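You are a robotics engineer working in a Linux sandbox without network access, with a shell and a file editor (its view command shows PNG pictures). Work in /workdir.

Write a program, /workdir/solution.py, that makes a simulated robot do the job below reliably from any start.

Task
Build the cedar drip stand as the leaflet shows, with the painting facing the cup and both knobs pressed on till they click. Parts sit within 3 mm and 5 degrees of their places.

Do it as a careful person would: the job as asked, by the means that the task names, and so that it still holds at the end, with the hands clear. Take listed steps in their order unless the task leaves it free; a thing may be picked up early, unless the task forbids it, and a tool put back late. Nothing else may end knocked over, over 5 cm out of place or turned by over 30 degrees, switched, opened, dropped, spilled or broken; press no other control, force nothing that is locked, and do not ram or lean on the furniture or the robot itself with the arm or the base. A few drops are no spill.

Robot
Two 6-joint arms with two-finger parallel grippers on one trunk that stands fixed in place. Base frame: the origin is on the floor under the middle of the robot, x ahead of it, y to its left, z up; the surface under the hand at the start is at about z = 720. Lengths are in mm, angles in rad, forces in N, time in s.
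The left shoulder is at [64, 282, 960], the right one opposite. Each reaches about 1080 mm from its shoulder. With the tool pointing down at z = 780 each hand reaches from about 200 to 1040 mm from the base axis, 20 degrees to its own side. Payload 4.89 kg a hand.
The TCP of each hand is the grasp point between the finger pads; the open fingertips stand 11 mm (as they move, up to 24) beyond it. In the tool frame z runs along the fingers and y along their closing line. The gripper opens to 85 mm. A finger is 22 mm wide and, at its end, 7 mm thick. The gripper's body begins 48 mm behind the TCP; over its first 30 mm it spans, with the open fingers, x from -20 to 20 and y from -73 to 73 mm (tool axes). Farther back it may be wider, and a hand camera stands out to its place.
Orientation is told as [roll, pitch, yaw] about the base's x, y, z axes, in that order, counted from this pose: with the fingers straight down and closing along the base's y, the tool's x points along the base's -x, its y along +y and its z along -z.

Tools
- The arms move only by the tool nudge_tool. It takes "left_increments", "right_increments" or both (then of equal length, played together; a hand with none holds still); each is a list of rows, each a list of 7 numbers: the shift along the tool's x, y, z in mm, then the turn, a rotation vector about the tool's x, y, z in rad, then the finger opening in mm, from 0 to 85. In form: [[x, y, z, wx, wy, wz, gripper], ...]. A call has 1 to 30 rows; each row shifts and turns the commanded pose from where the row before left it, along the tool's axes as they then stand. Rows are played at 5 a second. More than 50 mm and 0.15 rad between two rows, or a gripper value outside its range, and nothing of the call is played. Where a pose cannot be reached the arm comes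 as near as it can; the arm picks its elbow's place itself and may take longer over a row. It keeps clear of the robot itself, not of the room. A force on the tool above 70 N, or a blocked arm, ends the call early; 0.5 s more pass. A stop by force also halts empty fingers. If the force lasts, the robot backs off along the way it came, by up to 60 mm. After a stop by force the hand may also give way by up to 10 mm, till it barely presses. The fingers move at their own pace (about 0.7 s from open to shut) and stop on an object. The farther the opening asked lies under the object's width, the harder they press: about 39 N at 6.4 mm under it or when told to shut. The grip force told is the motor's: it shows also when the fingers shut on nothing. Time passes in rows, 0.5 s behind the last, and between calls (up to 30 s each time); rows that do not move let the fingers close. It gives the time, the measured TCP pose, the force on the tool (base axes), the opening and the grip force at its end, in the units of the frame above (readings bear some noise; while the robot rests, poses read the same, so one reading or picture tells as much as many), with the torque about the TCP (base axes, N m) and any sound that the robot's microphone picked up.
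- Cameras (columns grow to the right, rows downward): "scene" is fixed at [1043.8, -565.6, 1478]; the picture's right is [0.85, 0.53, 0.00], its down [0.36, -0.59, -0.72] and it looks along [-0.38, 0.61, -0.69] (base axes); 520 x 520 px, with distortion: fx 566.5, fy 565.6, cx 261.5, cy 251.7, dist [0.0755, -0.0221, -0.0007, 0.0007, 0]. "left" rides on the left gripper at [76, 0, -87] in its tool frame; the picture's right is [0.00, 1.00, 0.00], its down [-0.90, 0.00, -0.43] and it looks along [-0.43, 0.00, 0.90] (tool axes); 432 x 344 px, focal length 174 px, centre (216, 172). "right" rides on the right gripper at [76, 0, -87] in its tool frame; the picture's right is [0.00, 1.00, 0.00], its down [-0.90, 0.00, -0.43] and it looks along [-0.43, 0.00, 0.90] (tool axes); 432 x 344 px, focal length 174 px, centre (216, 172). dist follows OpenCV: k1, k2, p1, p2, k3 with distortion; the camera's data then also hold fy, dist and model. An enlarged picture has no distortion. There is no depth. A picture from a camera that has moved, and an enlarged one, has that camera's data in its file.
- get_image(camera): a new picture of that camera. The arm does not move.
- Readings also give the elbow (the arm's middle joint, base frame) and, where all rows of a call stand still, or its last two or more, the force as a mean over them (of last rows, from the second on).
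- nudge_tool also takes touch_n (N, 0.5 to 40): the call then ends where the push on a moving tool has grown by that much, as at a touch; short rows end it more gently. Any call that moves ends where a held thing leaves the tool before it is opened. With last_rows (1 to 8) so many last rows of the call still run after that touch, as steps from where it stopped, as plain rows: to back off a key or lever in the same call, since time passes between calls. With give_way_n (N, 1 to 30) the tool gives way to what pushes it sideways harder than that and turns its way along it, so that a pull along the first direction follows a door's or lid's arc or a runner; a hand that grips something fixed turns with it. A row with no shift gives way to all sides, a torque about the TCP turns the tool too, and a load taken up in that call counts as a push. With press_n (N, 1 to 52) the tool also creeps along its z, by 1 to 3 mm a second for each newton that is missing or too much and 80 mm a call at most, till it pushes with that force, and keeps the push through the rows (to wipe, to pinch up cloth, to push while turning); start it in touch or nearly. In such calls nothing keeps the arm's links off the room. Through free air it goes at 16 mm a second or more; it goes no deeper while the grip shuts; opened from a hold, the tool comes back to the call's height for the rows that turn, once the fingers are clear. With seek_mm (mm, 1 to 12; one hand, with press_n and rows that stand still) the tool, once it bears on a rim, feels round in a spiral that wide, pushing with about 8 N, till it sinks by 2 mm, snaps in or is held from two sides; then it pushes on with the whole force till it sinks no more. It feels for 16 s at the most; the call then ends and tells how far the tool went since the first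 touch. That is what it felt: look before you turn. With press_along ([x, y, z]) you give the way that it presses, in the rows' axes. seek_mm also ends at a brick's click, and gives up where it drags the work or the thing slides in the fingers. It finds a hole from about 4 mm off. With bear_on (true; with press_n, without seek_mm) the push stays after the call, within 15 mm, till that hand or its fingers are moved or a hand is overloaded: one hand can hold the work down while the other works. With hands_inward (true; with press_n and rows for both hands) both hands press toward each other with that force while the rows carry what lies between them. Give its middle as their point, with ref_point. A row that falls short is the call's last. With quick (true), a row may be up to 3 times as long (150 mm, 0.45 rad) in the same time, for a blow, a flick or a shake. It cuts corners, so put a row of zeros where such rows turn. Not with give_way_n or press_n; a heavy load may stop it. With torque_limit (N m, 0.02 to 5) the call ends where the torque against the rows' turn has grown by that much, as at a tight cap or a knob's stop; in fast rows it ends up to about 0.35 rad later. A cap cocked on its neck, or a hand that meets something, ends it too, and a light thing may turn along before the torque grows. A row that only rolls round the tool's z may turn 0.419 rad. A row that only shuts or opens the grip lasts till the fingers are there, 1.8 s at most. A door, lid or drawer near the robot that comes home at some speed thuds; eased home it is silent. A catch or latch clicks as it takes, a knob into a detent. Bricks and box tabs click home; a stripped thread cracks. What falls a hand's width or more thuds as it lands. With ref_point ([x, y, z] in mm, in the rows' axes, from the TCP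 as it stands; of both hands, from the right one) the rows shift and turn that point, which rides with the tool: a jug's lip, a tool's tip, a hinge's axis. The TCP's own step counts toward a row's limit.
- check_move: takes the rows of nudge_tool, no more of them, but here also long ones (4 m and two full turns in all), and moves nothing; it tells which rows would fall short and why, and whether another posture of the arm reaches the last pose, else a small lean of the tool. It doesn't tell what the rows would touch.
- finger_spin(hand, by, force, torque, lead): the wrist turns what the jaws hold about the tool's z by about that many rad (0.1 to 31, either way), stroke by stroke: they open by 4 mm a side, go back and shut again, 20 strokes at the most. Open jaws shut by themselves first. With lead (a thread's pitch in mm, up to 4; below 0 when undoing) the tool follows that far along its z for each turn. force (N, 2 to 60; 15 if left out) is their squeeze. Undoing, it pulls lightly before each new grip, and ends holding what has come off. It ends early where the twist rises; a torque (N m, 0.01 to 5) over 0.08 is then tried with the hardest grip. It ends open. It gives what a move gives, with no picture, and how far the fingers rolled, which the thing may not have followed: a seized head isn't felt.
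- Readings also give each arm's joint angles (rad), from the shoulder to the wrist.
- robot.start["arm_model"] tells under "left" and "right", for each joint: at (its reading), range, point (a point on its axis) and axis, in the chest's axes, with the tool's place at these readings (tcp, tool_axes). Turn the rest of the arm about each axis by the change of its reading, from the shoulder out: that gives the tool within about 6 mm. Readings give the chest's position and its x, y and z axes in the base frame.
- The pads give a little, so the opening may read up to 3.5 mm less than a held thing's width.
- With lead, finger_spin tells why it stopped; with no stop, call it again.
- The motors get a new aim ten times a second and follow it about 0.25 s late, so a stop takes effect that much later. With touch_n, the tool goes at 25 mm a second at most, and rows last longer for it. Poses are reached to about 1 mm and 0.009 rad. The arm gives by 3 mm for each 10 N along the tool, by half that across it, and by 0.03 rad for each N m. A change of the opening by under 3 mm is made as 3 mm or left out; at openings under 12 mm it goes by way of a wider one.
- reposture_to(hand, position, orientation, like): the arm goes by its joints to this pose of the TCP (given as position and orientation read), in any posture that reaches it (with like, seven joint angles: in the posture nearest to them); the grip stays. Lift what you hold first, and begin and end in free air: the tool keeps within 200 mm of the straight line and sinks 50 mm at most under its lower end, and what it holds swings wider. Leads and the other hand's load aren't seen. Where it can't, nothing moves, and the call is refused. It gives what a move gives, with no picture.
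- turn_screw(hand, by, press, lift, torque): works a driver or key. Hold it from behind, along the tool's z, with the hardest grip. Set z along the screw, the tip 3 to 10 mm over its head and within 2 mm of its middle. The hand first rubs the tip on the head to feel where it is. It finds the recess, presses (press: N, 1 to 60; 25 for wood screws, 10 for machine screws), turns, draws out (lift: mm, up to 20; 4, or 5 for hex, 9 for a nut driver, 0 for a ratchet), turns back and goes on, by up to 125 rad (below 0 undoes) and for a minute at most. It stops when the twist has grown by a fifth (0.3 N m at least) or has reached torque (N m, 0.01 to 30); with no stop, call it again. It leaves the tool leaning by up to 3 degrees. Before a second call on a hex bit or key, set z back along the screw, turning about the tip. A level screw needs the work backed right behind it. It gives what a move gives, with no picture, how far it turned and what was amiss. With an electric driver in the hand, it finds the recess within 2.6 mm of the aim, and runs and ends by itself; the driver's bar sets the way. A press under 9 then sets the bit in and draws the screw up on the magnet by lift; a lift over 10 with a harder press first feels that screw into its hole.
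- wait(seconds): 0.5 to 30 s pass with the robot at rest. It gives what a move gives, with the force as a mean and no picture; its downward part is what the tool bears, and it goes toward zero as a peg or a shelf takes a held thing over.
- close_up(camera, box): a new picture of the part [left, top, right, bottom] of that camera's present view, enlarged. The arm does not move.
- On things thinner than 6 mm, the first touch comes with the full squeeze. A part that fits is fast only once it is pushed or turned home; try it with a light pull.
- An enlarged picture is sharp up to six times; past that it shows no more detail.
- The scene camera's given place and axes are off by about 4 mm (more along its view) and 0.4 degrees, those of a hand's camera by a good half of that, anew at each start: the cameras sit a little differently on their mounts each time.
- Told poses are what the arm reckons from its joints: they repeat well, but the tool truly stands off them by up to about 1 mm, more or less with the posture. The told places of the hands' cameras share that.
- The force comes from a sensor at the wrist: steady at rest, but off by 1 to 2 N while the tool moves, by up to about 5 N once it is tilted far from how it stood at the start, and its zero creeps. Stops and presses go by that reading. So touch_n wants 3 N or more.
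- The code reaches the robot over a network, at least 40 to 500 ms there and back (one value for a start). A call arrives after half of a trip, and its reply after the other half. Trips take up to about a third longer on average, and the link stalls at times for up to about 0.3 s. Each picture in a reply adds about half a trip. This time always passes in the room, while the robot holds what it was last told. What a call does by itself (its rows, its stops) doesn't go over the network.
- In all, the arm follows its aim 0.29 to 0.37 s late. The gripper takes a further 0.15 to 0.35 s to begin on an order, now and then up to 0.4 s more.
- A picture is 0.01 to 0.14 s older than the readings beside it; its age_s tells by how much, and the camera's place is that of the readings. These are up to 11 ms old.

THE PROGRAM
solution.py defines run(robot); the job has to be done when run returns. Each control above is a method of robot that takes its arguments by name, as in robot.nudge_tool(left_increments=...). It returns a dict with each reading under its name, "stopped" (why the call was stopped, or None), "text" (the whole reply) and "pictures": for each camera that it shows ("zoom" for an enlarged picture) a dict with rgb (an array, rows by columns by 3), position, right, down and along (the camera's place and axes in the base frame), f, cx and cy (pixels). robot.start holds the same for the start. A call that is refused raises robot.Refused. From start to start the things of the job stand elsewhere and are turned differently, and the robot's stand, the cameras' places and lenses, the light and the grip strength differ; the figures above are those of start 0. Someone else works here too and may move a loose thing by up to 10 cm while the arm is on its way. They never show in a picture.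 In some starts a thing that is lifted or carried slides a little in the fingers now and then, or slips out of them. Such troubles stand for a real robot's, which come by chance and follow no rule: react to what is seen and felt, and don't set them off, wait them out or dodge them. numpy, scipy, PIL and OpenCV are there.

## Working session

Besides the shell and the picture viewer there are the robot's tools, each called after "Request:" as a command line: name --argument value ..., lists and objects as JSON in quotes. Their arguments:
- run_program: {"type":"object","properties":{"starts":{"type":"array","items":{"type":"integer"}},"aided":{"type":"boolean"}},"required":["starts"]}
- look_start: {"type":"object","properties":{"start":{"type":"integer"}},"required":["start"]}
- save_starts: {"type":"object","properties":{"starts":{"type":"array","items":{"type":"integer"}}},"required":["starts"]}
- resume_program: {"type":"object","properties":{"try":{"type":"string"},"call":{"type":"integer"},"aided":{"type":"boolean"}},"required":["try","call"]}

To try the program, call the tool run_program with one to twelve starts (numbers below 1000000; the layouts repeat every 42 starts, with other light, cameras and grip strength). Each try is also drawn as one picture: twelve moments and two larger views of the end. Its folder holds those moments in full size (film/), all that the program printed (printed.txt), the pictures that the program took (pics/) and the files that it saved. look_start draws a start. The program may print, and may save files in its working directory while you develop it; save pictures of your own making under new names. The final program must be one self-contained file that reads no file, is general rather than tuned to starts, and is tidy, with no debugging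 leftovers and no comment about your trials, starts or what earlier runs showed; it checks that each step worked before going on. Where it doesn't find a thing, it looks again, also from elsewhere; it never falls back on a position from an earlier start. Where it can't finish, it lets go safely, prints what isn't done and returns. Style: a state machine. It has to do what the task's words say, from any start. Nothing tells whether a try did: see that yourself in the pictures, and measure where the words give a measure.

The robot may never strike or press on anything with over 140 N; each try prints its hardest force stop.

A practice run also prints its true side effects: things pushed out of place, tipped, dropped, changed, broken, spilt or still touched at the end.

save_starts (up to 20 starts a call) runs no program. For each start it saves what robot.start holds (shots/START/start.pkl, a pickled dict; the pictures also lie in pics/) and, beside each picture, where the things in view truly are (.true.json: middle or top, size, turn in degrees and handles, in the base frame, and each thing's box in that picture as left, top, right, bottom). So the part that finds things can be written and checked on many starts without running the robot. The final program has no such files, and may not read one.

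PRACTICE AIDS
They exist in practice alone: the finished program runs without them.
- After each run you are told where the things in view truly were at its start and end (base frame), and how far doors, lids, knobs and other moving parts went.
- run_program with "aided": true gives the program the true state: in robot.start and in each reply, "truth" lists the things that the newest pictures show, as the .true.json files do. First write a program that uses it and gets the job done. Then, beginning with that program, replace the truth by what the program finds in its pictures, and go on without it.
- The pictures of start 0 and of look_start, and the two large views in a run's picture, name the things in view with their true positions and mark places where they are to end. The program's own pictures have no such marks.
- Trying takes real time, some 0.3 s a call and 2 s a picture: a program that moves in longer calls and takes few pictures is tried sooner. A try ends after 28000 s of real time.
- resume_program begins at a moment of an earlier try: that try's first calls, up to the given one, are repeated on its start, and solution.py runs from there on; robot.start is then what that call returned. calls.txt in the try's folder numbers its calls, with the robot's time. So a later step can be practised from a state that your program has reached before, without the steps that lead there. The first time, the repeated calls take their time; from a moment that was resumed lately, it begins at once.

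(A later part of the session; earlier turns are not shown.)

```bash
cd /workdir && cat src/30_vision.py
```

```text
# ---------------------------------------------------------------- pictures

EDGE_WEIGHTS = vec(1.0, 1.2, 0.5)


def ramp(x, low, high):
    return np.clip((x - low) / (high - low), 0, 1)


class View:
    """One undistorted picture with its camera's pose and what hides things from it."""

    def __init__(self, picture, tint=(0.0, 0.0)):
        self.T = pose(frame(picture["along"], picture["down"]), picture["position"])
        self.f, self.centre = picture["f"], vec(picture["cx"], picture["cy"])
        self.rgb = np.asarray(picture["rgb"], np.float32)
        self.size = vec(self.rgb.shape[1], self.rgb.shape[0])
        self.screens = Solids()
        smooth = cv2.GaussianBlur(self.rgb, (0, 0), 0.8)
        r, g, b = np.log(smooth + 6).transpose(2, 0, 1)
        self.light = smooth.mean(2)
        self.warmth, self.yellow = r - g, g - b
        self.balance(tint)
        layers = np.dstack([np.log(self.light + 15), self.redness, self.warmth])
        slope = np.sqrt(sum(g ** 2 for g in np.gradient(layers, axis=(0, 1))) @ EDGE_WEIGHTS / 2)
        self.grain = np.minimum(cv2.medianBlur(np.uint8(np.minimum(slope * 2000, 255)), 17) / np.float32(2000), 0.035)

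    def balance(self, tint):
        """Take a colour cast out."""
        self.warmth, self.yellow = self.warmth - float(tint[0]), self.yellow - float(tint[1])
        self.redness = self.warmth - 0.8 * self.yellow
        self.masks = {}

    @property
    def eye(self):
        return self.T[:3, 3]

    def project(self, points):
        """Pixels and depths of points."""
        local = apply(inv(self.T), points)
        depth = np.maximum(local[..., 2], 1.0)
        return self.centre - 0.5 + self.f * local[..., :2] / depth[..., None], depth

    def shows(self, points, margin=4, grow=2.0):
        pixels, depth = self.project(points)
        inside = ((pixels > margin) & (pixels < self.size - 1 - margin)).all(1) & (depth > 30)
        inside[inside] = ~self.screens.hide(self.eye, points[inside], grow)
        return inside

    def material(self, name):
        """How much each pixel looks like the material, from 0 to 1."""
        if name not in self.masks:
            if name == "cedar":
                mask = ramp(self.redness, 0.07, 0.17) * ramp(self.warmth, 0.3, 0.42)
            elif name == "dark":
                mask = ramp(self.redness, 0.03, 0.13) * ramp(self.light, 125, 85)
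            elif name == "dim":
                mask = np.maximum(self.material("dark"), ramp(self.light, 55, 40))
            elif name == "grey":
                mask = ramp(self.warmth + self.yellow, 0.85, 0.68) * ramp(self.light, 25, 45)
            elif name == "enamel":
                mask = 0.7 * ramp(self.warmth + self.yellow, 0.25, -0.1) + 0.3 * ramp(self.yellow, 0.45, 0.33)
            elif name == "wood":
                mask = ramp(self.yellow, 0.3, 0.4) * ramp(self.redness, 0.16, 0.1)
            else:
                mask = np.ones_like(self.light)
            self.masks[name] = mask.astype(np.float32)
        return self.masks[name]


def sample(image, pixels):
    """The image's values at an array of pixels with two leading axes."""
    pixels = pixels.astype(np.float32)
    return cv2.remap(image, pixels[..., 0], pixels[..., 1], cv2.INTER_LINEAR, borderMode=cv2.BORDER_REPLICATE)


class Traces:
    """A view's edge strength along the normals of a shape's edges, around one pose."""

    def __init__(self, shape, T, view, reach, pivot, screens):
        samples = shape.outline(apply(inv(T), view.eye))
        points = apply(T, samples[:, 0])
        keep = view.shows(points) & ~screens.hide(view.eye, points, -0.8)
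        self.samples, points = samples[keep], points[keep]
        self.count = len(points)
        if self.count < 4:
            self.count = 0
            return
        tangents, inwards = (self.samples[:, k] @ T[:3, :3].T for k in (1, 3))
        pixels, depth = view.project(points)
        along = unit(view.project(points + 0.1 * tangents)[0] - pixels)
        across = along[:, ::-1] * vec(1, -1)
        into = view.project(points + 0.1 * inwards)[0] - pixels
        across *= np.where((across * into).sum(1) < 0, -1, 1)[:, None]
        self.pixels, self.across, self.scale = pixels, across, view.f / depth
        pull = np.column_stack([across, -((pixels + 0.5 - view.centre) * across).sum(1) / view.f])
        pull = pull @ inv(view.T)[:3, :3] @ T[:3, :3] * self.scale[:, None]
        self.slopes = np.hstack([pull, np.cross(self.samples[:, 0] - pivot, pull)])
        self.half = int(np.clip(reach * np.median(self.scale), 3, 60)) + 4
        steps = np.arange(-self.half, self.half + 1.0)
        grid = pixels[:, None] + across[:, None] * steps[:, None]
        layers = np.dstack([view.light, view.redness, view.warmth, view.material(shape.material)])
        trace = sum(sample(layers, grid + k * along[:, None]) for k in (-1.5, 0, 1.5)) / 3
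        change = np.gradient(trace[..., :3], axis=1)
        change[..., 0] /= ndimage.uniform_filter1d(trace[..., 0], 9, axis=1) + 15
        self.strength = np.sqrt(change ** 2 @ EDGE_WEIGHTS)
        inside = np.maximum(np.roll(trace[..., 3], -2, 1), np.roll(trace[..., 3], -3, 1))
        peak = (self.strength >= np.roll(self.strength, 1, 1)) & (self.strength > np.roll(self.strength, -1, 1))
        peak[:, :2] = peak[:, -3:] = False
        self.peaks = peak * ramp(self.strength - 1.2 * sample(view.grain, grid), 0.003, 0.025) * (0.15 + 0.85 * inside)
        self.peaks *= 0.7 + 0.3 * ramp(self.strength, 0.03, 0.12)
        before, after = np.roll(self.strength, 1, 1), np.roll(self.strength, -1, 1)
        bend = np.minimum(before + after - 2 * self.strength, -1e-6)
        self.places = steps + np.clip(0.5 * (before - after) / bend, -0.5, 0.5)

    def support(self, moves, width):
        """For each small move of the shape, how much edge lies under its samples."""
        steps = np.arange(-self.half, self.half + 1.0)
        field = np.zeros_like(self.peaks)
        spread = max(width * np.median(self.scale), 0.8)
        for k in range(-int(2 * spread), int(2 * spread) + 1):
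            near = abs(steps - k) <= self.half
            field = np.maximum(field, np.roll(self.peaks, k, 1) * near * np.exp(-0.5 * (k / spread) ** 2))
        index = np.clip(np.rint(moves @ self.slopes.T).astype(int) + self.half, 0, 2 * self.half)
        return field[np.arange(self.count), index].sum(1)

    def match(self, move, width):
        """For each sample the offset of its likeliest edge, in pixels, and a weight."""
        spread = np.maximum(width * self.scale, 0.9)[:, None]
        miss = (self.places - (self.slopes @ move)[:, None]) / spread
        weights = self.peaks / (1 + miss ** 2) ** 2
        best = np.arange(self.count), weights.argmax(1)
        return self.places[best], weights[best]


class Fit:
    """A fitted pose, with the share and the number of edge samples that agree."""

    def __init__(self, T, share=0.0, count=0, least=1.0):
        self.T, self.share, self.count = T, share, count
        self.good = share >= least and count >= 20

    def worth(self):
        """Agreeing samples less those that disagree, to choose between fits."""
        return self.count * (self.share - 0.38)


def nudged(T, move, pivot):
    R = turn(move[3:])
    return T @ pose(R, move[:3] + pivot - R @ pivot)


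def fit(shape, T, views, shift, angle, screens=Solids(), pivot=None, tries=1200):
    """Fit the shape's pose to the views, starting from T.

    `shift` (mm) and `angle` (degrees) tell how far off T may be along and about the
    shape's own axes; a 3x3 `shift` or `angle` gives other axes as its columns.
    """
    centres = shape.solids.poses[:, :3, 3]
    pivot = centres[0] if pivot is None else np.asarray(pivot, float)
    basis = np.zeros((6, 6))
    for k, spread in ((0, shift), (3, rad(angle))):
        basis[k:k + 3, k:k + 3] = spread if np.ndim(spread) == 2 else np.eye(3) * spread
    extent = np.linalg.norm(shape.samples[:, 0] - pivot, axis=1).max()
    reach = 1.3 * np.hypot(np.linalg.norm(basis[:3], axis=0).max(),
                           extent * np.linalg.norm(basis[3:], axis=0).max())
    state, result = np.zeros(6), Fit(T)
    for stage, width in enumerate((max(reach / 6, 0.5), max(reach / 14, 0.35), 0.3, 0.2)):
        now = nudged(T, basis @ state, pivot)
        traces = [Traces(shape, now, v, max(reach / 3 ** stage, 1.5), pivot, screens) for v in views]
        traces = [t for t in traces if t.count]
        if not traces:
            return Fit(T)
        step = np.zeros(6)
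        if stage < 2 and tries:
            for scatter in (0.55 / 3 ** stage, 0.2 / 3 ** stage):
                steps = step + RANDOM.normal(size=(tries, 6)) * scatter * RANDOM.uniform(0.2, 1.2, (tries, 1))
                steps[0] = step
                score = sum(t.support(steps @ basis.T, width) for t in traces)
                step = steps[np.argmax(score * (1 - 0.02 * ((state + steps) ** 2).sum(1)))]
        for _ in range(8):
            A, b = np.eye(6) * 4.0, -4.0 * state
            for t in traces:
                offsets, weights = t.match(basis @ step, width)
                J = t.slopes @ basis
                weights = weights / (1.0 + (0.5 * t.scale) ** 2)
                A, b = A + J.T @ (J * weights[:, None]), b + J.T @ (weights * offsets)
            step = np.linalg.solve(A, b)
        state = state + step
        agreement = np.concatenate([t.match(basis @ step, 0.6)[1] for t in traces])
        share = np.minimum(agreement / 0.5, 1).mean()
        result = Fit(nudged(T, basis @ state, pivot), share, len(agreement), shape.least)
    return result


class Subject:
    """A shape in the pose where it is thought to be, with all else that may hide it."""

    def __init__(self, shape, T, screens):
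        self.shape, self.T, self.screens = shape, T, screens

    def visible(self, eye, centre, radius):
        """The points of its edges, around the centre, that show from the eye."""
        points = apply(self.T, self.shape.outline(apply(inv(self.T), eye))[:, 0])
        points = points[np.linalg.norm(points - centre, axis=1) < radius]
        return points[~self.screens.hide(eye, points, -0.8)]

    def fit(self, views, shift, angle, pivot, starts=None):
        """The fit, from one or several starting poses, that explains the most of what is seen."""
        fits = [fit(self.shape, T, views, shift, angle, self.screens, pivot, 800) for T in starts or [self.T]]
        fits = sorted(fits, key=lambda f: -f.worth())[:5]
        if starts:
            fits = [fit(self.shape, f.T, views, np.multiply(shift, 0.3), np.multiply(angle, 0.3), self.screens, pivot, 400)
                    for f in fits]
        return max(fits, key=Fit.worth)


CELL = 4.0
GRID = np.stack(np.meshgrid(np.arange(300, 1164, CELL), np.arange(-760, 704, CELL)), -1)
CELLS = GRID.reshape(-1, 2)


def colour_cast(views):
    """How far the table's wood is off its true colour in these views."""
    points = np.insert(GRID[60:-60:3, 40:160:3].reshape(-1, 2), 2, TABLE, 1)
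    colours = np.vstack([sample(np.dstack([v.warmth, v.yellow, v.material("wood")]),
                                v.project(points[v.shows(points)])[0][None])[0] for v in views])
    wood = colours[colours[:, 2] > 0.5, :2]
    return np.median(wood, 0) - vec(0.44, 0.54) if len(wood) > 100 else np.zeros(2)


def level_map(views, material, z, screens=Solids()):
    """For each cell of the grid at this height, how well all views agree on the material."""
    points = np.insert(GRID, 2, z, -1)
    coarse = points[::2, ::2].reshape(-1, 3)
    total, count = np.zeros(GRID.shape[:2]), np.zeros(GRID.shape[:2])
    for view in views:
        seen = view.shows(coarse)
        seen[seen] = ~screens.hide(view.eye, coarse[seen])
        seen = seen.reshape(len(GRID) // 2, -1).repeat(2, 0).repeat(2, 1)
        total += seen * np.log(sample(view.material(material), view.project(points)[0]) + 0.08)
        count += seen
    return np.where(count > 0, np.exp(total / np.maximum(count, 1)) - 0.08, 0).astype(np.float32)


def footprints(field, solids, rest, yaws, region, count):
    """The best (score, pose) at which the solids, lying as `rest`, match a level map."""
    lying = solids.placed(rest)
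    half = int((np.hypot(*lying.poses[:, :2, 3].T) + np.linalg.norm(lying.halves, axis=1)).max() / CELL) + 4
    ticks = np.arange(-half, half + 1) * CELL
    points = np.insert(np.stack(np.meshgrid(ticks, ticks), -1).reshape(-1, 2), 2, 0.0, 1)
    inside = lying.hide(vec(0, 0, 1e5), points).reshape(len(ticks), -1)
    around = ndimage.binary_dilation(inside, iterations=4) & ~ndimage.binary_dilation(inside)
    kernel = (inside / inside.sum() - around / around.sum()).astype(np.float32)
    turned = [cv2.warpAffine(kernel, cv2.getRotationMatrix2D((half, half), -yaw, 1), kernel.shape) for yaw in yaws]
    scores = np.array([cv2.filter2D(field, -1, k) * region for k in turned])
    highest = np.array([cv2.dilate(layer, np.ones((7, 7))) for layer in scores])
    highest = np.maximum(highest, np.maximum(np.roll(highest, 1, 0), np.roll(highest, -1, 0)))
    peaks = np.argwhere((scores == highest) & (scores > 0.08))
    peaks = peaks[np.argsort(-scores[tuple(peaks.T)])[:count]]
    return [(scores[k, i, j], at(*GRID[i, j], 0, yaws[k]) @ rest) for k, i, j in peaks]


def blobs(field, inner, outer, region, count):
    """The best (score, place) at which a level map has a round patch with nothing like it around."""
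    ticks = np.arange(-outer - 12, outer + 13, CELL)
    offsets = ticks + 1j * ticks[:, None]
    ring = (abs(offsets) >= outer) & (abs(offsets) <= outer + 12)
    masks = [abs(offsets) <= inner] + [ring & (np.angle(offsets, True) % 360 // 60 == k) for k in range(6)]
    inside, *around = (cv2.filter2D(field, -1, np.float32(mask / mask.sum())) for mask in masks)
    scores = (inside - 0.6 * np.mean(around, 0) - 0.4 * np.max(around, 0)) * region
    peaks = np.argwhere((scores == cv2.dilate(scores, np.ones((7, 7)))) & (scores > 0.05))
    return [(scores[i, j], GRID[i, j]) for i, j in sorted(peaks, key=lambda peak: -scores[tuple(peak)])[:count]]


def thickest(views, material, near):
    """The point, close to the given one, around which the views show the most of the material."""
    offsets = np.array(list(itertools.product(np.arange(-15, 16, 1.5), repeat=3)))
    score = -(offsets ** 2).sum(1) / 4000
    for view in views:
        blurred = cv2.GaussianBlur(view.material(material), (0, 0), 7 * view.f / view.project(near)[1])
        score = score + sample(blurred, view.project(near + offsets)[0][None])[0]
    return near + offsets[score.argmax()]
```

```bash
cd /workdir && cat src/40_arm.py src/50_parts.py
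```

```text
# ---------------------------------------------------------------- the arms

UPPER_ARM, FOREARM, WRIST_SIDE, WRIST_LINK, TOOL_LENGTH = 425.0, 392.0, 134.0, 100.0, 242.0
FULL_OPEN = 85.0
PALM = Solids.box((-20, 20), (-38, 38), (-110, -48))


def fingertip(opening):
    """How far the fingertips stand beyond the TCP."""
    return np.interp(opening, (0, 25, 40, 62, 72, 85), (24.4, 24.4, 22.9, 19.0, 16.0, 11.4))


def bar(a, b, half_width):
    """A link of the fingers between two points of the tool's y-z plane."""
    along = pose(frame(b - a, np.cross(b - a, EX)), a)
    return Solids.box((-half_width, half_width), (-6, 6), (-5, np.linalg.norm(b - a) + 5), along)


def finger_solids(opening):
    """The pads, and the parallel links that carry them."""
    tip, y = fingertip(opening), opening / 2
    swing = np.degrees(np.arcsin((y - 5.4) / 57.2))
    link, inner, outer = about(EX, -swing) @ vec(0, 0, 57.2), vec(0, 12.7, -76.6), vec(0, 30.6, -83.1)
    knuckle = outer + about(EX, 40.5 - swing) @ vec(0, 31.5, -3.8)
    pads = Solids.box((-11, 11), (y, y + 7), (tip - 38, tip)) + Solids.box((-8, 8), (y + 7, y + 13), (tip - 38, tip - 6))
    links = (bar(inner, inner + link, 19.5) + bar(outer, knuckle, 14) + bar(knuckle, outer + link, 14)
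             + Solids.box((-14, 14), (y + 3, y + 26), (tip - 56, tip - 38)))
    return pads + pads.placed(at(0, 0, 0, 180)), links + links.placed(at(0, 0, 0, 180))


def hand_solids(mount):
    """The hand's rigid parts: palm, body, the camera on its stalk and the box opposite."""
    return (PALM + Solids.cylinder(42, (-200, -104))
            + Solids.box((-55, -27), (-15, 15), (-123, -85))
            + Solids.box((-14, 14), (-14, 14), (-28, 0), mount)
            + Solids.box((36, 72), (-8, 8), (-128, -100)))


class Kinematics:
    """One arm, elbow up and wrist down. Joints: swing, shoulder, elbow, pitch, lean, roll."""

    def __init__(self, foot):
        self.foot = np.asarray(foot, float)
        self.side = -np.sign(self.foot[1])

    def joints(self, T, slack=6.0):
        """The joints for a tool pose, or None where it is out of reach by `slack`."""
        z = T[:3, 2]
        wrist = T[:3, 3] - TOOL_LENGTH * z - self.foot
        spread = np.hypot(wrist[0], wrist[1])
        if spread < 2 * WRIST_SIDE:
            return None
        swing = np.arctan2(wrist[1], wrist[0]) - np.arcsin(self.side * WRIST_SIDE / spread)
        ahead, across = vec(np.cos(swing), np.sin(swing), 0), vec(-np.sin(swing), np.cos(swing), 0)
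        lean, pitch = np.arcsin(np.clip(z @ across, -1, 1)), np.arctan2(z @ ahead, -z[2])
        link = np.cos(pitch) * ahead + np.sin(pitch) * EZ
        roll = np.arctan2(T[:3, 1] @ link, -T[:3, 0] @ link)
        r, h = wrist @ ahead - WRIST_LINK * np.cos(pitch), wrist[2] - WRIST_LINK * np.sin(pitch)
        span = np.hypot(r, h)
        if span > UPPER_ARM + FOREARM - slack or span < 200 or abs(lean) > 1.3:
            return None
        if abs(roll) > 3.05 - 0.01 * slack or not -1.3 < pitch < 1.5:
            return None
        elbow = np.arccos(np.clip((span ** 2 - UPPER_ARM ** 2 - FOREARM ** 2) / (2 * UPPER_ARM * FOREARM), -1, 1))
        shoulder = np.arctan2(h, r) + np.arctan2(FOREARM * np.sin(elbow), UPPER_ARM + FOREARM * np.cos(elbow))
        return vec(swing, shoulder, elbow, pitch, lean, roll)

    def spare(self, q):
        """How much farther the arm could stretch."""
        return UPPER_ARM + FOREARM - abs(UPPER_ARM + FOREARM * np.exp(1j * q[2]))

    def chain(self, q):
        """The tool's pose and the arm's links as (start, end, radius)."""
        swing, shoulder, elbow, pitch, lean, roll = q
        ahead, across = vec(np.cos(swing), np.sin(swing), 0), vec(-np.sin(swing), np.cos(swing), 0)
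        inward = self.side * across

        def slope(angle):
            return np.cos(angle) * ahead + np.sin(angle) * EZ

        bend = self.foot + UPPER_ARM * slope(shoulder)
        end = bend + FOREARM * slope(shoulder - elbow)
        knuckle, link = end + WRIST_SIDE * inward, slope(pitch)
        wrist = knuckle + WRIST_LINK * link
        z = np.cos(lean) * slope(pitch - np.pi / 2) + np.sin(lean) * across
        x = -np.cos(roll) * link - np.sin(roll) * np.cross(z, link)
        tool = pose(np.column_stack([x, np.cross(z, x), z]), wrist + TOOL_LENGTH * z)
        links = [(self.foot + 138 * inward, bend + 138 * inward, 62), (bend, end, 50),
                 (end - 20 * inward, knuckle, 48), (knuckle - 25 * link, wrist, 46),
                 (wrist - 25 * z, wrist + 50 * z, 46)]
        return tool, links

    def link_balls(self, q):
        return np.array([[*(a + (b - a) * t), r] for a, b, r in self.chain(q)[1]
                         for t in np.linspace(0, 1, int(np.linalg.norm(b - a) / 40) + 2)])

    def link_solids(self, q):
        solids = Solids()
        for a, b, r in self.chain(q)[1]:
            along = pose(frame(b - a, vec(0.3, 0.5, 0.8)), a)
            solids += Solids.cylinder(r, (-0.7 * r, np.linalg.norm(b - a) + 0.7 * r), along)
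        return solids


def make_pads():
    """The open finger pads in the tool's frame, by which a hand's camera is set right."""
    s = Shape("any", 1.0, 0.65)
    for k in (1, -1):
        s.line((11, k * 44.0, -23), (11, k * 44.0, 5), EX, k * EY)
        s.line((11, k * 49.1, -23), (11, k * 49.1, 5), EX, -k * EY)
        s.line((-10.8, k * 42.5, -23), (-10.8, k * 42.5, 5), -k * EY, EX)
        s.line((-6, k * 42.5, 11.0), (6, k * 42.5, 11.0), -k * EY, -EZ, 0.5)
        s.line((11, k * 44.5, -26.45), (11, k * 48.7, -26.45), EX, EZ, 0.3)
        s.line((9.8, k * 44.5, 9.4), (9.8, k * 48.7, 9.4), EX, -EZ, 0.3)
    s.solid(Solids.box((-11, 11), (-42, 42), (-20, 11)), screen=False)
    return s


PADS = make_pads()


class Arm:
    """One arm with its hand and camera: what it was told, what it reads and what it holds."""

    def __init__(self, robot, name, readings):
        self.robot, self.name, self.readings = robot, name, readings
        foot = vec(*readings["chest position"]) + readings["arm_model"][name]["point"][0]
        self.kinematics = Kinematics(foot)
        self.aim, self.grip = self.T, FULL_OPEN
        picture = robot.start["pictures"][name]
        self.mount = inv(self.T) @ View(picture).T
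        self.focal, self.centre = picture["f"], vec(picture["cx"], picture["cy"])
        self.size = vec(*picture["rgb"].shape[1::-1])
        self.body = hand_solids(self.mount)
        self.body_balls = balls(self.body, 14)
        self.finger_balls = {}
        self.tint, self.calibrated, self.heard_click = np.zeros(2), False, False
        self.park = self.kinematics.joints(pose(DOWN, (470, 1.05 * foot[1], 1160)))

    def reading(self, key):
        return self.readings[f"{self.name}_{key}"]

    @property
    def T(self):
        R = Rotation.from_euler("xyz", self.reading("orientation")).as_matrix() @ DOWN
        return pose(R, self.reading("position"))

    @property
    def opening(self):
        return self.reading("opening")

    @property
    def grips(self):
        """Whether something keeps the fingers from shutting as far as they were told."""
        return self.opening > self.grip + 2.5

    def note(self, reply):
        self.readings.update(reply)
        self.heard_click |= any(sound in str(reply.get("heard")) for sound in ("snap", "click"))
        return reply

    @property
    def joints(self):
        return self.kinematics.joints(self.aim, -20.0)

    def balls_at(self, opening):
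        """Balls that line the pads, and the rest of the hand, with the room that each should keep."""
        key = round(opening)
        if key not in self.finger_balls:
            pads, links = finger_solids(key)
            self.finger_balls[key] = (balls(pads, 3.5) + vec(0, 0, 0, 1.5),
                                      np.vstack([balls(links, 7), self.body_balls]) + vec(0, 0, 0, 3.5))
        return self.finger_balls[key]

    def room(self, q, opening, obstacles, load=np.zeros((0, 4))):
        """The least spare room around the arm, the hand and its load at these joints."""
        hand = moved_balls(self.kinematics.chain(q)[0], np.vstack([*self.balls_at(opening), load]))
        lining = np.vstack([hand, self.kinematics.link_balls(q) + vec(0, 0, 0, 12.0)])
        return obstacles.room(lining)

    def ease(self, poses, opening, obstacles, load=np.zeros((0, 4))):
        """A cost for taking these poses: infinite where one is out of reach or collides."""
        joints = [self.kinematics.joints(T, 10.0) for T in poses]
        if any(q is None for q in joints) or np.ptp([q[5] for q in joints]) > 2:
            return np.inf
        room = 10.0
        for q in joints:
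            room = min(room, self.room(q, opening, obstacles, load))
            if room < 0:
                return np.inf
        return (10.0 - room) / 12 + max(40 - min(map(self.kinematics.spare, joints)), 0) / 80

    def solids_at(self, q, opening):
        pads, links = finger_solids(opening)
        return (pads + links + self.body).placed(self.kinematics.chain(q)[0]) + self.kinematics.link_solids(q)

    def solids(self, own_view=False):
        """The arm as it stands; for its own camera, only what lies before the lens."""
        if not own_view:
            return self.solids_at(self.joints, self.opening)
        pads, links = finger_solids(self.opening)
        return (pads + links + PALM).placed(self.T)

    def play(self, poses, grip=None, step=45.0, angle=0.13, **options):
        """Move through the poses in straight lines; returns the last reply."""
        self.grip = self.grip if grip is None else float(np.clip(grip, 0, FULL_OPEN))
        track = [self.aim]
        for goal in poses:
            start = track[-1]
            distance, degrees = gap(start, goal)
            n = int(np.ceil(max(distance / step, rad(degrees) / angle, 1e-9)))
            track += [blend(start, goal, (i + 1) / n) for i in range(n)]
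        for first in range(0, len(track) - 1, 30):
            piece = track[first:first + 31]
            steps = [inv(a) @ b for a, b in zip(piece, piece[1:])]
            rows = [[*map(float, s[:3, 3]), *map(float, turn_of(s[:3, :3])), self.grip] for s in steps]
            reply = self.note(self.robot.nudge_tool(**{f"{self.name}_increments": rows}, **options))
            self.aim = piece[-1]
            if reply["stopped"]:
                between = [blend(a, b, t) for a, b in zip(piece, piece[1:]) for t in np.linspace(0, 1, 11)]
                self.aim = min(between, key=lambda T: np.dot(gap(T, self.T), (1, 2)))
                break
        distance, degrees = gap(self.aim, self.T)
        if {"press_n", "give_way_n"} & set(options) or distance > 12 or degrees > 4:
            self.aim = self.T
        elif not options:
            self.aim = blend(self.aim, self.T, 0.3)
        return reply

    def reach(self, T, tolerance=0.3):
        """Come to the pose closely, trying again where the joints' steps leave an error."""
        self.play([T])
        for _ in range(5):
            error = T[:3, 3] - self.T[:3, 3]
            if np.hypot(error[0], error[1]) < tolerance:
                break
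            self.play([pose(T[:3, :3] @ turn(RANDOM.normal(size=3) * 0.001), self.aim[:3, 3] + 0.6 * error)])

    def set_fingers(self, opening):
        return self.play([self.aim], opening)

    def sees(self, point):
        """Whether the point lies well within the camera's picture."""
        local = apply(inv(self.T @ self.mount), point)
        return (abs(local[:2]) * self.focal < 0.45 * self.size * local[2]).all()

    def window(self, points, border):
        """The box of the camera's picture that holds the points."""
        local = apply(inv(self.T @ self.mount), points)
        pixels = self.centre + self.focal * local[:, :2] / np.maximum(local[:, 2:], 20)
        return enclosing_box(pixels, self.size, border * self.focal / max(np.median(local[:, 2]), 50))

    def picture(self, points=None, border=8.0):
        """A picture of the whole view, or one enlarged around the points."""
        if points is None:
            picture = self.robot.get_image(camera=self.name)["pictures"][self.name]
        else:
            picture = self.robot.close_up(camera=self.name, box=self.window(points, border))["pictures"]["zoom"]
        view = View(picture, self.tint)
        view.T, view.screens = self.T @ self.mount, self.solids(own_view=True)
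        return view

    def calibrate(self):
        """Find where the camera truly sits, from the open fingers that it sees."""
        views = [self.picture(apply(self.T, list(itertools.product((-11, 11), (42 * k, 50 * k), (-26, 12)))), 7)
                 for k in (1, -1)]
        for view in views:
            view.T, view.screens = self.mount, Solids()
        found = fit(PADS, np.eye(4), views, 5.0, 0.3, pivot=self.mount[:3, 3], tries=4000)
        self.calibrated = found.good
        if self.calibrated:
            self.mount = inv(found.T) @ self.mount


def enclosing_box(pixels, size, border):
    """A box of the picture's proportions around the pixels, for six times at the most."""
    low, high = np.clip(pixels.min(0) - border, 0, size), np.clip(pixels.max(0) + border, 0, size)
    half = size / 2 * np.clip(((high - low) / size).max(), 1 / 6, 1)
    middle = np.clip((low + high) / 2, half, size - half)
    return [round(float(x), 1) for x in (*(middle - half), *(middle + half))]


# ---------------------------------------------------------------- the parts

class Grasp:
    """The tool's pose in a part's frame, with the width between the pads."""

    def __init__(self, T, width, cost, play):
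        self.T, self.width, self.cost = T, width, cost
        self.opening = min(width + 2 * play, FULL_OPEN)


def grasps_at(point, toward, closing, width, depth, cost=0.0, play=8.0, low_camera=0.0):
    """A grasp, both ways round, whose pads meet the part at `point`, `depth` beyond the TCP."""
    axes = [frame(toward, side * closing) for side in (1, -1)]
    return [Grasp(pose(R, point - depth * R[:, 2]), width, cost + low_camera * R[2, 0], play) for R in axes]


def slanted(azimuth, tilt):
    """Approach and closing directions for a tool that leans from the part's z toward the azimuth."""
    R = about(EZ, azimuth)
    return R @ about(EY, tilt) @ -EZ, R @ EY


def base_grasps():
    """By the outside of the ring, with the weight hanging along the closing line."""
    return grasps_at(vec(0, CUP_Y, 1), -EZ, EY, 2 * RING_RADIUS, fingertip(2 * RING_RADIUS), play=5.0)


def post_grasps():
    found = []
    for azimuth, tilt, height, out in itertools.product((0, 90, 180, 270), (38, 46, 55, 70, 90), (135, 110), (4, 12)):
        cost = abs(tilt - 46) / 40 + out / 30 + (height - 110) / 100
        found += grasps_at(about(EZ, azimuth) @ vec(out, 0, height), *slanted(azimuth, tilt),
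                           24.0 if azimuth % 180 else 40.0, 8.0, cost, 6.0, low_camera=0.2)
    return found


def panel_grasps():
    found = []
    for x, tilt in itertools.product((-16, 0, 16), (-30, -20, -10, 0, 10, 20, 30)):
        found += grasps_at(vec(x, 0, PANEL_HEIGHT), *slanted(0, tilt), 6.0, 0.0, abs(x) / 30 + abs(tilt) / 40)
    return found


def cup_grasps():
    found = []
    for azimuth, tilt in itertools.product(range(0, 360, 15), (0, 15, 30, 50, 70, 90)):
        point, depth = (vec(0, 0, 52), 6.0) if tilt < 45 else (vec(0, 0, 44), 10.0)
        found += grasps_at(point, *slanted(azimuth, tilt), 56.0, depth, abs(tilt - 15) / 50)
    return found


def top_grasps():
    """One finger in the big hole and one on the edge, at the back, a side or the front."""
    found = []
    for azimuth, edge, cost in ((90, 94.0, 0.0), (0, 85.0, 0.3), (180, 85.0, 0.3), (270, 46.0, 0.8)):
        out = about(EZ, azimuth) @ EX
        for tilt, tips in itertools.product((-24, -12, 0, 12, 24), (-2.0, 5.0)):
            inner = np.sqrt(SOCK_HOLE_RADIUS ** 2 - (11 + abs(tilt) / 8) ** 2)
            toward = about(out, tilt) @ -EZ
            point = vec(0, CUP_Y, 7) + out * (inner + edge) / 2
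            depth = fingertip(edge - inner) + (tips - 7) / np.cos(rad(tilt))
            found += grasps_at(point, toward, out, edge - inner, depth, cost + abs(tilt) / 30 + (tips + 2) / 7, 6.0)
    return found


def knob_grasps():
    """Across it, deep or with the very fingertips; failing that, end to end."""
    found = []
    for azimuth, tilt in itertools.product(range(0, 360, 15), (0, 25, 50, 62, 75, 90, 110, 128)):
        depth, cost = 14.0 if tilt < 45 else 20.0 - 4.0 * np.sin(rad(tilt)) ** 4, max(tilt - 65, 0) / 40
        found += grasps_at(vec(0, 0, 18), *slanted(azimuth, tilt), 24.0, depth, cost, 6.5)
        if tilt > 45:
            found += grasps_at(vec(0, 0, 18), *slanted(azimuth, tilt), 24.0, 22.0, cost + 1.5, 4.0)
    for azimuth in range(0, 360, 15):
        found += grasps_at(vec(0, 0, 16), slanted(azimuth, 90)[0], EZ, KNOB_HEIGHT, 18.0, 3.5, 5.0)
    return found


def sock_grasps():
    """Across the handle."""
    found = []
    for tilt, roll in itertools.product((-30, -15, 0, 20, 40, 60), (-50, -25, 0, 25, 50)):
        toward, closing = (about(EY, roll) @ v for v in slanted(270, tilt))
        found += grasps_at(vec(0, -70, 7), toward, closing, 14.0, 14.0, abs(tilt - 10) / 60 + abs(roll) / 50)
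    return found


def corners(x, y, z):
    return np.array(list(itertools.product(x, y, z)), float)


class Kind:
    """What is known about one sort of part.

    colour  the material by which it is sought
    rests   the poses in which it can lie on a level surface at z = 0
    twins   moves of the part in its own frame that a first look cannot tell apart
    joint   points around the piece of it that goes into the stand
    entry   how far above its seat it first meets the stand
    lift    how far it is lifted straight up from where it lies
    spins   the turns about its axis with which it fits its seat alike
    deck    the height of its top face, if a small part could come to lie on that
    stores  the holders that the trays have for it, as (tray, pose on that tray)
    """

    def __init__(self, shape, colour, grasps, rests, twins, joint, entry, lift, spins=(0,), stores=(), deck=None):
        self.shape, self.colour, self.rests, self.twins = shape, colour, rests, twins
        self.joint, self.entry, self.lift, self.spins, self.stores = joint, entry, lift, spins, stores
        self.round, self.deck = len(spins) > 2, deck
        self.grasps = sorted(grasps, key=lambda grasp: grasp.cost)
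        self.balls = balls(shape.solids, 8)
        low, high = (self.balls[:, :3] - self.balls[:, 3:]).min(0), (self.balls[:, :3] + self.balls[:, 3:]).max(0)
        self.corners, self.middle = corners(*zip(low, high)), (low + high) / 2

    def levelled(self, T):
        """A round part's pose with its spin chosen so that its y axis points up where it lies."""
        if not self.round:
            return T
        return pose(frame(T[:3, 2], EZ if 25 < tilt_of(T) < 155 else EY), T[:3, 3])


def turned_about(point, R):
    return pose(R, point - R @ point)


def on_its_side(height, tilt=90.0, spin=0.0):
    return pose(about(EX, tilt) @ about(EZ, spin), (0, 0, height))


SAME, HALF_TURN, ALL_ROUND = np.eye(4), at(0, 0, 0, 180), range(0, 360, 15)
END_FOR_END = turned_about(vec(0, 0, POST_LENGTH / 2), about(EX, 180))
KINDS = {
    "base": Kind(BASE, "cedar", base_grasps(), [at(0, 0, BASE_HEIGHT)], [SAME, HALF_TURN],
                 corners((-85, 85), (-70, 70), (0,)), 0.0, 6.0, deck=0.0),
    "post": Kind(POST, "cedar", post_grasps(), [on_its_side(20), on_its_side(12, spin=90)],
                 [SAME, HALF_TURN, END_FOR_END, END_FOR_END @ HALF_TURN],
                 corners((-12, 12), (-20, 20), (-TENON_LENGTH, 12)), TENON_LENGTH, 50.0,
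                 stores=[(0, pose(frame(-EX, -EZ), (94, y, 28))) for y in (-19, -82)]),
    "panel": Kind(PANEL, None, panel_grasps(), [], [SAME, HALF_TURN],
                  corners((-66, 66), (-12, 12), (0, 25)), POST_LENGTH, 35.0, stores=[(0, at(-60, 70, 0, 180))]),
    "cup": Kind(CUP, "enamel", cup_grasps(), [SAME, on_its_side(24.7, 86.5)], [SAME],
                corners((-30, 30), (-30, 30), (0, 50)), RING_HEIGHT, 40.0, ALL_ROUND),
    "top": Kind(TOP, "cedar", top_grasps(), [SAME], [SAME],
                corners((-75, 75), (0, 40), (0, TOP_THICKNESS)), PIN_LENGTH, 35.0, stores=[(1, at(70, 0, 12, 90))],
                deck=TOP_THICKNESS),
    "knob": Kind(KNOB, "dark", knob_grasps(), [SAME, on_its_side(11.2, 86.0)], [SAME],
                 corners((-14, 14), (-14, 14), (0, KNOB_HEIGHT)), PIN_LENGTH - TOP_THICKNESS, 35.0, ALL_ROUND),
    "sock": Kind(SOCK, None, sock_grasps(), [], [at(0, 0, 0, yaw) for yaw in range(0, 360, 20)],
                 corners((-38, 38), (-88, 38), (0, 10)), SOCK_DEPTH, SOCK_DEPTH + 22,
                 stores=[(1, at(-90, -65, HOLDER_HEIGHT, 180))]),
}


class Part:
    """One part: its seat in the base's frame, where it is, and whether it is built in."""

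    def __init__(self, name, kind, seat):
        self.name, self.kind, self.seat = name, KINDS[kind], seat
        self.T, self.done, self.grasped, self.excused = None, False, 0, 0

    def solids(self):
        return self.kind.shape.solids.placed(self.T)


def leaflet_steps():
    """The parts in the order in which the leaflet builds them in."""
    deck = POST_LENGTH + TOP_THICKNESS
    return [Part("base", "base", SAME),
            Part("first post", "post", at(-POST_X, POST_Y, 0)),
            Part("second post", "post", at(POST_X, POST_Y, 0, 180)),
            Part("panel", "panel", at(0, POST_Y, 0)),
            Part("cup", "cup", at(0, CUP_Y, 0)),
            Part("top board", "top", at(0, 0, POST_LENGTH)),
            Part("first knob", "knob", at(-POST_X, POST_Y, deck)),
            Part("second knob", "knob", at(POST_X, POST_Y, deck)),
            Part("sock", "sock", at(0, CUP_Y, deck))]
```

```bash
cd /workdir && cat src/60_bench.py
```

```text
# ---------------------------------------------------------------- planning

APPROACH, STANDOFF = 55.0, 35.0
SHOULDER = np.eye(6)[1]
NO_LOAD = np.zeros((0, 4))


class Plan:
    """Which arm takes a part, by which grasp, and the pose in which it sets the part down.

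    `mating` tells that the goal is in the stand, `final` that the part stays there.
    """

    def __init__(self, arm, grasp, goal, cost, mating):
        self.arm, self.grasp, self.goal, self.cost = arm, grasp, goal, cost
        self.mating, self.final = mating, True


class Bench:
    """What stands on the table, and how the arms can get about among it."""

    def __init__(self, arms):
        self.arms = arms
        self.parts = leaflet_steps()
        self.base = self.parts[0]
        self.fixtures, self.bounds = Solids(), Solids.box((150, 1500), (-1200, 1200), (TABLE - 100, TABLE))
        self.middle, self.trays, self.bare_wood, self.site = None, [], None, None

    def furnish(self, trays):
        """Put in the two trays and what stands by them: rails, slot, holder and leaflet."""
        right, left = self.trays = sorted(trays, key=lambda T: T[1, 3])
        self.middle = raised(blend(right, left, 0.5), -TRAY_HEIGHT)
        self.fixtures = (TRAY.solids.placed(right) + TRAY.solids.placed(left)
                         + Solids.box((-47, -37), (-107, 7), (0, 8), right)
                         + Solids.box((62, 72), (-107, 7), (0, 8), right)
                         + Solids.box((-101, -19), (61, 79), (0, 10), right)
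                         + Solids.box((10, 130), (-60, -52), (0, 12), left)
                         + Solids.box((10, 130), (52, 60), (0, 12), left)
                         + Solids.box((-136, -44), (-111, -19), (0, HOLDER_HEIGHT), left)
                         + LEAFLET.solids.placed(self.middle @ at(-155, 0, 0)))
        self.bounds += Solids.box((-400, 700), (560, 1200), (0, 200), self.middle)
        self.bounds += Solids.box((-100, 700), (620, 1200), (0, 390), self.middle)

    def other(self, arm):
        return self.arms[1 - self.arms.index(arm)]

    def things(self, without=()):
        return sum((p.solids() for p in self.parts if p.T is not None and p not in without), self.fixtures)

    def obstacles(self, arm, without=(), parked=False):
        other = self.other(arm)
        theirs = other.solids_at(other.park, FULL_OPEN) if parked else other.solids()
        return self.bounds + self.things(without) + theirs.grown(25.0)

    def subject(self, part):
        return Subject(part.kind.shape, part.T, self.things([part]))

    def stand(self, without=None):
        """The cedar pieces that are built in so far, as one subject in the base's frame."""
        shape = Shape("cedar", 4.0)
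        pieces = [p for p in self.parts if p.done and p.kind.colour == "cedar" and p is not without]
        for part in pieces:
            shape.join(part.kind.shape, part.seat)
        return Subject(shape, self.base.T, self.things(pieces))

    def move_stand(self, T):
        for part in self.parts:
            if part.done:
                part.T = T @ part.seat

    def twins(self, part):
        return [p for p in self.parts if p.kind is part.kind and p is not part and not p.done]

    def seats(self, part):
        if part is self.base:
            return [self.site]
        return [(self.base.T if self.base.done else self.site) @ part.seat @ at(0, 0, 0, spin) for spin in part.kind.spins]

    def nearly_seated(self, part):
        """Whether the part has come to lie in its seat, as far as a first look can tell."""
        distance, degrees = min((gap(part.T, seat) for seat in self.seats(part)), key=sum)
        return distance < 7 and degrees < 12 and self.base.done

    def lift(self, part, T):
        """How far a part has to go straight up from T; more where it sticks in the stand."""
        seats = [self.base.T @ p.seat for p in self.parts[1:] if p.kind is part.kind and self.base.done]
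        inside = [S[2, 3] - T[2, 3] + part.kind.entry + 25 for S in seats if np.hypot(*(S - T)[:2, 3]) < 15]
        return max([part.kind.lift] + inside)

    def picks(self, part, T):
        """The (arm, grasp, cost) by which the part can be taken from T, the better grasps first."""
        obstacles, lift = [self.obstacles(arm, [part], parked=True) for arm in self.arms], self.lift(part, T)
        for grasp, (arm, around) in itertools.product(part.kind.grasps, zip(self.arms, obstacles)):
            G = T @ grasp.T
            if G[2, 2] > 0.05:
                continue
            cost = arm.ease([G, backed(G, APPROACH / 2), backed(G, APPROACH)], grasp.opening, around)
            hand = moved_balls(grasp.T, arm.balls_at(grasp.width)[1])
            if cost < np.inf and part.kind.shape.solids.room(hand) > -3.2:
                cost = max(cost, arm.ease([G, raised(G, lift / 2), raised(G, lift)], grasp.width, around))
                if cost < np.inf:
                    yield arm, grasp, grasp.cost + cost

    def placing(self, arm, grasp, P, height, obstacles):
        """The cost of coming down to the tool pose P from this height, letting go and backing off."""
        cost = arm.ease([P, backed(P, APPROACH / 2), backed(P, APPROACH)], grasp.opening, obstacles)
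        if cost < np.inf:
            way_down = [raised(P, h) for h in np.linspace(height, 0, 2 + int(height / 30))]
            cost = max(cost, arm.ease(way_down, grasp.width, obstacles))
        return cost + max(P[2, 2] + 0.6, 0)

    def plan(self, part, picks, goals, mating, enough=0.3):
        """The cheapest way found to bring the part to one of the goals, or None."""
        height = part.kind.entry + STANDOFF if mating else part.kind.lift
        obstacles = {arm: self.obstacles(arm, [part], parked=True) for arm in self.arms}
        best, known = Plan(None, None, None, np.inf, mating), {}
        for arm, grasp, cost in picks:
            if grasp.cost + enough > best.cost:
                break
            for goal in goals:
                P = goal @ grasp.T
                key = arm, (np.round(P * (50, 50, 50, 1)) + 0.0).tobytes()
                if key not in known:
                    known[key] = self.placing(arm, grasp, P, height, obstacles[arm])
                if cost + known[key] < best.cost:
                    best = Plan(arm, grasp, goal, cost + known[key], mating)
        return best if best.arm else None

    def direct(self, part, T, enough=0.3):
        """A plan that takes the part from T straight to its seat."""
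        return self.plan(part, self.picks(part, T), self.seats(part), part is not self.base, enough)

    def direct_or_twin(self, part, enough=0.3):
        """A direct plan, if need be after the part has changed roles with one of its kind."""
        def swap(twin):
            if part.kind.round:
                part.seat, twin.seat = twin.seat, part.seat
            else:
                part.T, twin.T = twin.T, part.T

        plan = self.direct(part, part.T, enough)
        for twin in self.twins(part):
            if not plan and twin.T is not None:
                swap(twin)
                plan = self.direct(part, part.T, enough)
                if not plan:
                    swap(twin)
        return plan

    def small_parts(self):
        return [part for part in self.parts if part.kind.round and part.T is not None and not part.done]

    def stand_space(self):
        return Solids.box((-85, 85), (-70, 70), (-20, 200), self.base.T if self.base.done else self.site)

    def on_the_site(self):
        """A small part that lies where the stand is to be built, or too near to be taken afterwards."""
        for part in [] if self.base.done else self.small_parts():
            if self.stand_space().distances(apply(part.T, part.kind.middle[None])).min() < 70:
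                return part
        return None

    def hindrance(self, part):
        """A small part without which this one could be built in."""
        for other in self.small_parts():
            if other is not part and gap(other.T, part.T)[0] < 250:
                T, other.T = other.T, None
                plan = self.direct(part, part.T, 0.6) or self.indirect(part)
                other.T = T
                if plan:
                    return other
        return None

    def free_spots(self, part):
        """Bare places on the table and the trays, away from the stand, the roomiest first."""
        flat = GRID[::6, ::6].reshape(-1, 2)
        level = np.where(self.bare_wood[::6, ::6].ravel() > 0.8, TABLE, np.nan)
        for tray in self.trays:
            edge = (abs(apply(inv(tray), np.insert(flat, 2, 0, 1))[:, :2]) - (155, 120)).max(1)
            level = np.where(edge < -45, TABLE + TRAY_HEIGHT, np.where(edge < 45, np.nan, level))
        spots = np.column_stack([flat, level])[np.isfinite(level)]
        away = (self.things([part]) + self.bounds + self.stand_space().grown(30)).distances(spots + EZ * 45)
        away = np.where(abs(away - 45) < 0.5, np.inf, away).min(0)
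        reach = np.min([np.hypot(*(spots - arm.kinematics.foot)[:, :2].T) for arm in self.arms], 0)
        worth = np.minimum(away, 130) - 0.3 * abs(reach - 620) - 0.04 * np.hypot(*(spots - part.T[:3, 3])[:, :2].T)
        chosen = []
        for i in np.argsort(-worth):
            if away[i] > 50 and all(np.linalg.norm(spots[i] - spot) > 80 for spot in chosen):
                chosen.append(spots[i])
        return chosen[:14]

    def stops(self, part, on_table=True):
        """Where the part can be set down to be taken anew, as (alike poses, mating)."""
        kind = part.kind
        if kind is KINDS["post"]:
            for twin in self.twins(part):
                yield self.seats(twin), True
        for spot, rest in itertools.product(self.free_spots(part) if on_table else [], kind.rests):
            centred = shifted(rest, -apply(rest, kind.middle) * (1, 1, 0))
            poses = [at(*spot, yaw) @ centred for yaw in range(0, 360, 15)]
            if kind.round and tilt_of(rest) < 1:
                yield poses, False
                continue
            around = self.things([part])
            for T in poses[::2]:
                if around.room(moved_balls(raised(T, 3), kind.balls)) > 2:
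                    yield [T], False

    def indirect(self, part, picks=None, on_table=True):
        """The first leg of a way by which the part is set down and taken anew, or None."""
        picks = picks or list(self.picks(part, part.T))
        for goals, mating in self.stops(part, on_table) if picks else []:
            first = self.plan(part, picks, goals, mating, 0.6)
            second = first and self.direct(part, part.kind.levelled(first.goal), 0.6)
            if second:
                first.final, first.cost = False, first.cost + second.cost + 1.0
                return first
        return None

    def sites(self):
        """Poses for the base between the trays, the handiest first."""
        toward = self.middle[:3, 3] - self.arms[1].kinematics.foot
        handy = np.degrees(np.arctan2(toward[1], toward[0])) + 8 - yaw_of(self.middle)
        options = itertools.product((180, 0), range(-40, 41, 8), (16, 44))
        for flip, swing, space in sorted(options, key=lambda o: abs(o[1]) + o[2] / 2 - o[0] / 6):
            yaw = handy + flip + swing
            depth = 85 * abs(np.cos(rad(yaw))) + 70 * abs(np.sin(rad(yaw)))
            yield self.middle @ at(depth + space - 155, 0, BASE_HEIGHT, yaw)

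    def order_posts(self, site):
        """The farther post goes in first, so that the nearer mortise is free to turn it in."""
        posts = [part for part in self.parts if part.kind is KINDS["post"]]
        foot = self.arms[1].kinematics.foot
        seats = sorted((post.seat for post in posts), key=lambda S: -np.linalg.norm((site @ S)[:3, 3] - foot))
        for post, seat in zip(posts, seats):
            post.seat = seat

    def rehearse(self, site, limit):
        """The cost of building the stand at this site, as far as it stays under the limit."""
        saved = [(part.T, part.done) for part in self.parts]
        self.order_posts(site)
        lining = moved_balls(site, self.base.kind.balls)
        total = sum(1.0 for p in self.parts[1:] if p.T is not None and p.solids().room(lining) < 55 and p.kind.round)
        self.base.T, self.base.done = site, True
        for part in self.parts[1:]:
            if part.T is not None and part.kind is not KINDS["knob"] and total < limit:
                plan = self.direct_or_twin(part, 0.6) or self.indirect(part, on_table=False)
                total += plan.cost if plan else 3.0 if part.kind.round else 6.0
            part.T, part.done = site @ part.seat, True
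        for part, (T, done) in zip(self.parts, saved):
            part.T, part.done = T, done
        return total

    def choose_site(self):
        best = np.inf
        for site in self.sites():
            cost = self.rehearse(site, best)
            if cost < best:
                best, self.site = cost - 0.2, site
        self.order_posts(self.site)

    def route(self, arm, end, obstacles, load, margins):
        """Joint poses that lead to `end` over everything, or None."""
        start, opening = arm.joints, max(arm.opening, arm.grip)
        first, last = (arm.room(q, opening, obstacles, load) for q in (start, end))

        def track(vias):
            joints = [start]
            for q in [*vias, end]:
                rows = int((abs(q - joints[-1]) / vec(0.05, 0.05, 0.06, 0.11, 0.11, 0.12)).max()) + 1
                joints += list(np.linspace(joints[-1], q, 2 * rows + 1)[1:]) + [q, q]
            return joints[:-2]

        def free(joints, margin):
            points = np.array([arm.kinematics.chain(q)[0][:3, 3] for q in joints])
            gone = np.cumsum(np.linalg.norm(np.diff(points, axis=0, prepend=points[:1]), axis=1))
            needed = np.minimum(np.minimum(first + 0.15 * gone, last + 0.15 * (gone[-1] - gone)) - 1.5, margin)
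            return points[:, 0].min() > 300 and all(
                arm.room(joints[i], opening, obstacles, load) > needed[i] for i in RANDOM.permutation(len(joints)))

        ways = [[]] + [[start + a * SHOULDER, end + b * SHOULDER] for lift in (0.02, 0.06, 0.13, 0.23, 0.36, 0.5)
                       for a, b in ((lift, lift / 8), (lift / 8, lift), (lift, lift))]
        for margin, vias in itertools.product(margins, ways):
            if free(track(vias), margin):
                return track(vias)[2::2]
        for _ in range(200):
            vias = [q + RANDOM.normal(size=6) * vec(0.12, 0, 0.2, 0.15, 0.15, 0) + RANDOM.uniform(0.05, 0.5) * SHOULDER
                    for q in (start, end)]
            if all(arm.kinematics.joints(arm.kinematics.chain(q)[0]) is not None for q in vias):
                if free(track(vias), 8.0):
                    return track(vias)[2::2]
        return None

    def travel(self, arm, ends, load=NO_LOAD, margins=(30.0, 14.0), keep_off=Solids()):
        """Bring an arm to the first of these sets of joints to which there is a free way."""
        routes = (self.route(arm, q, self.obstacles(arm) + keep_off, load, margins) for q in ends if q is not None)
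        joints = next(filter(None, routes), None)
        if joints is None:
            raise Setback(f"the {arm.name} arm finds no free way")
        if abs(joints[-1] - arm.joints).max() < 0.004:
            return
        poses = [arm.kinematics.chain(q)[0] for q in joints]
        reply = arm.play(poses, step=49.0, angle=0.145)
        if reply["stopped"] or gap(arm.T, poses[-1])[0] > 8:
            raise Setback(f"the {arm.name} arm was stopped on its way: {reply['stopped']}")

    def go(self, arm, T, opening=None, *how):
        """Travel to a pose; the fingers are first set to the opening, where there is room for that."""
        if opening is not None and arm.room(arm.joints, opening, self.obstacles(arm)) < 5:
            self.park(arm)
        if opening is not None:
            arm.set_fingers(opening)
        self.travel(arm, [arm.kinematics.joints(T, 0.0)], *how)

    def park(self, arm):
        self.travel(arm, [arm.park])
```

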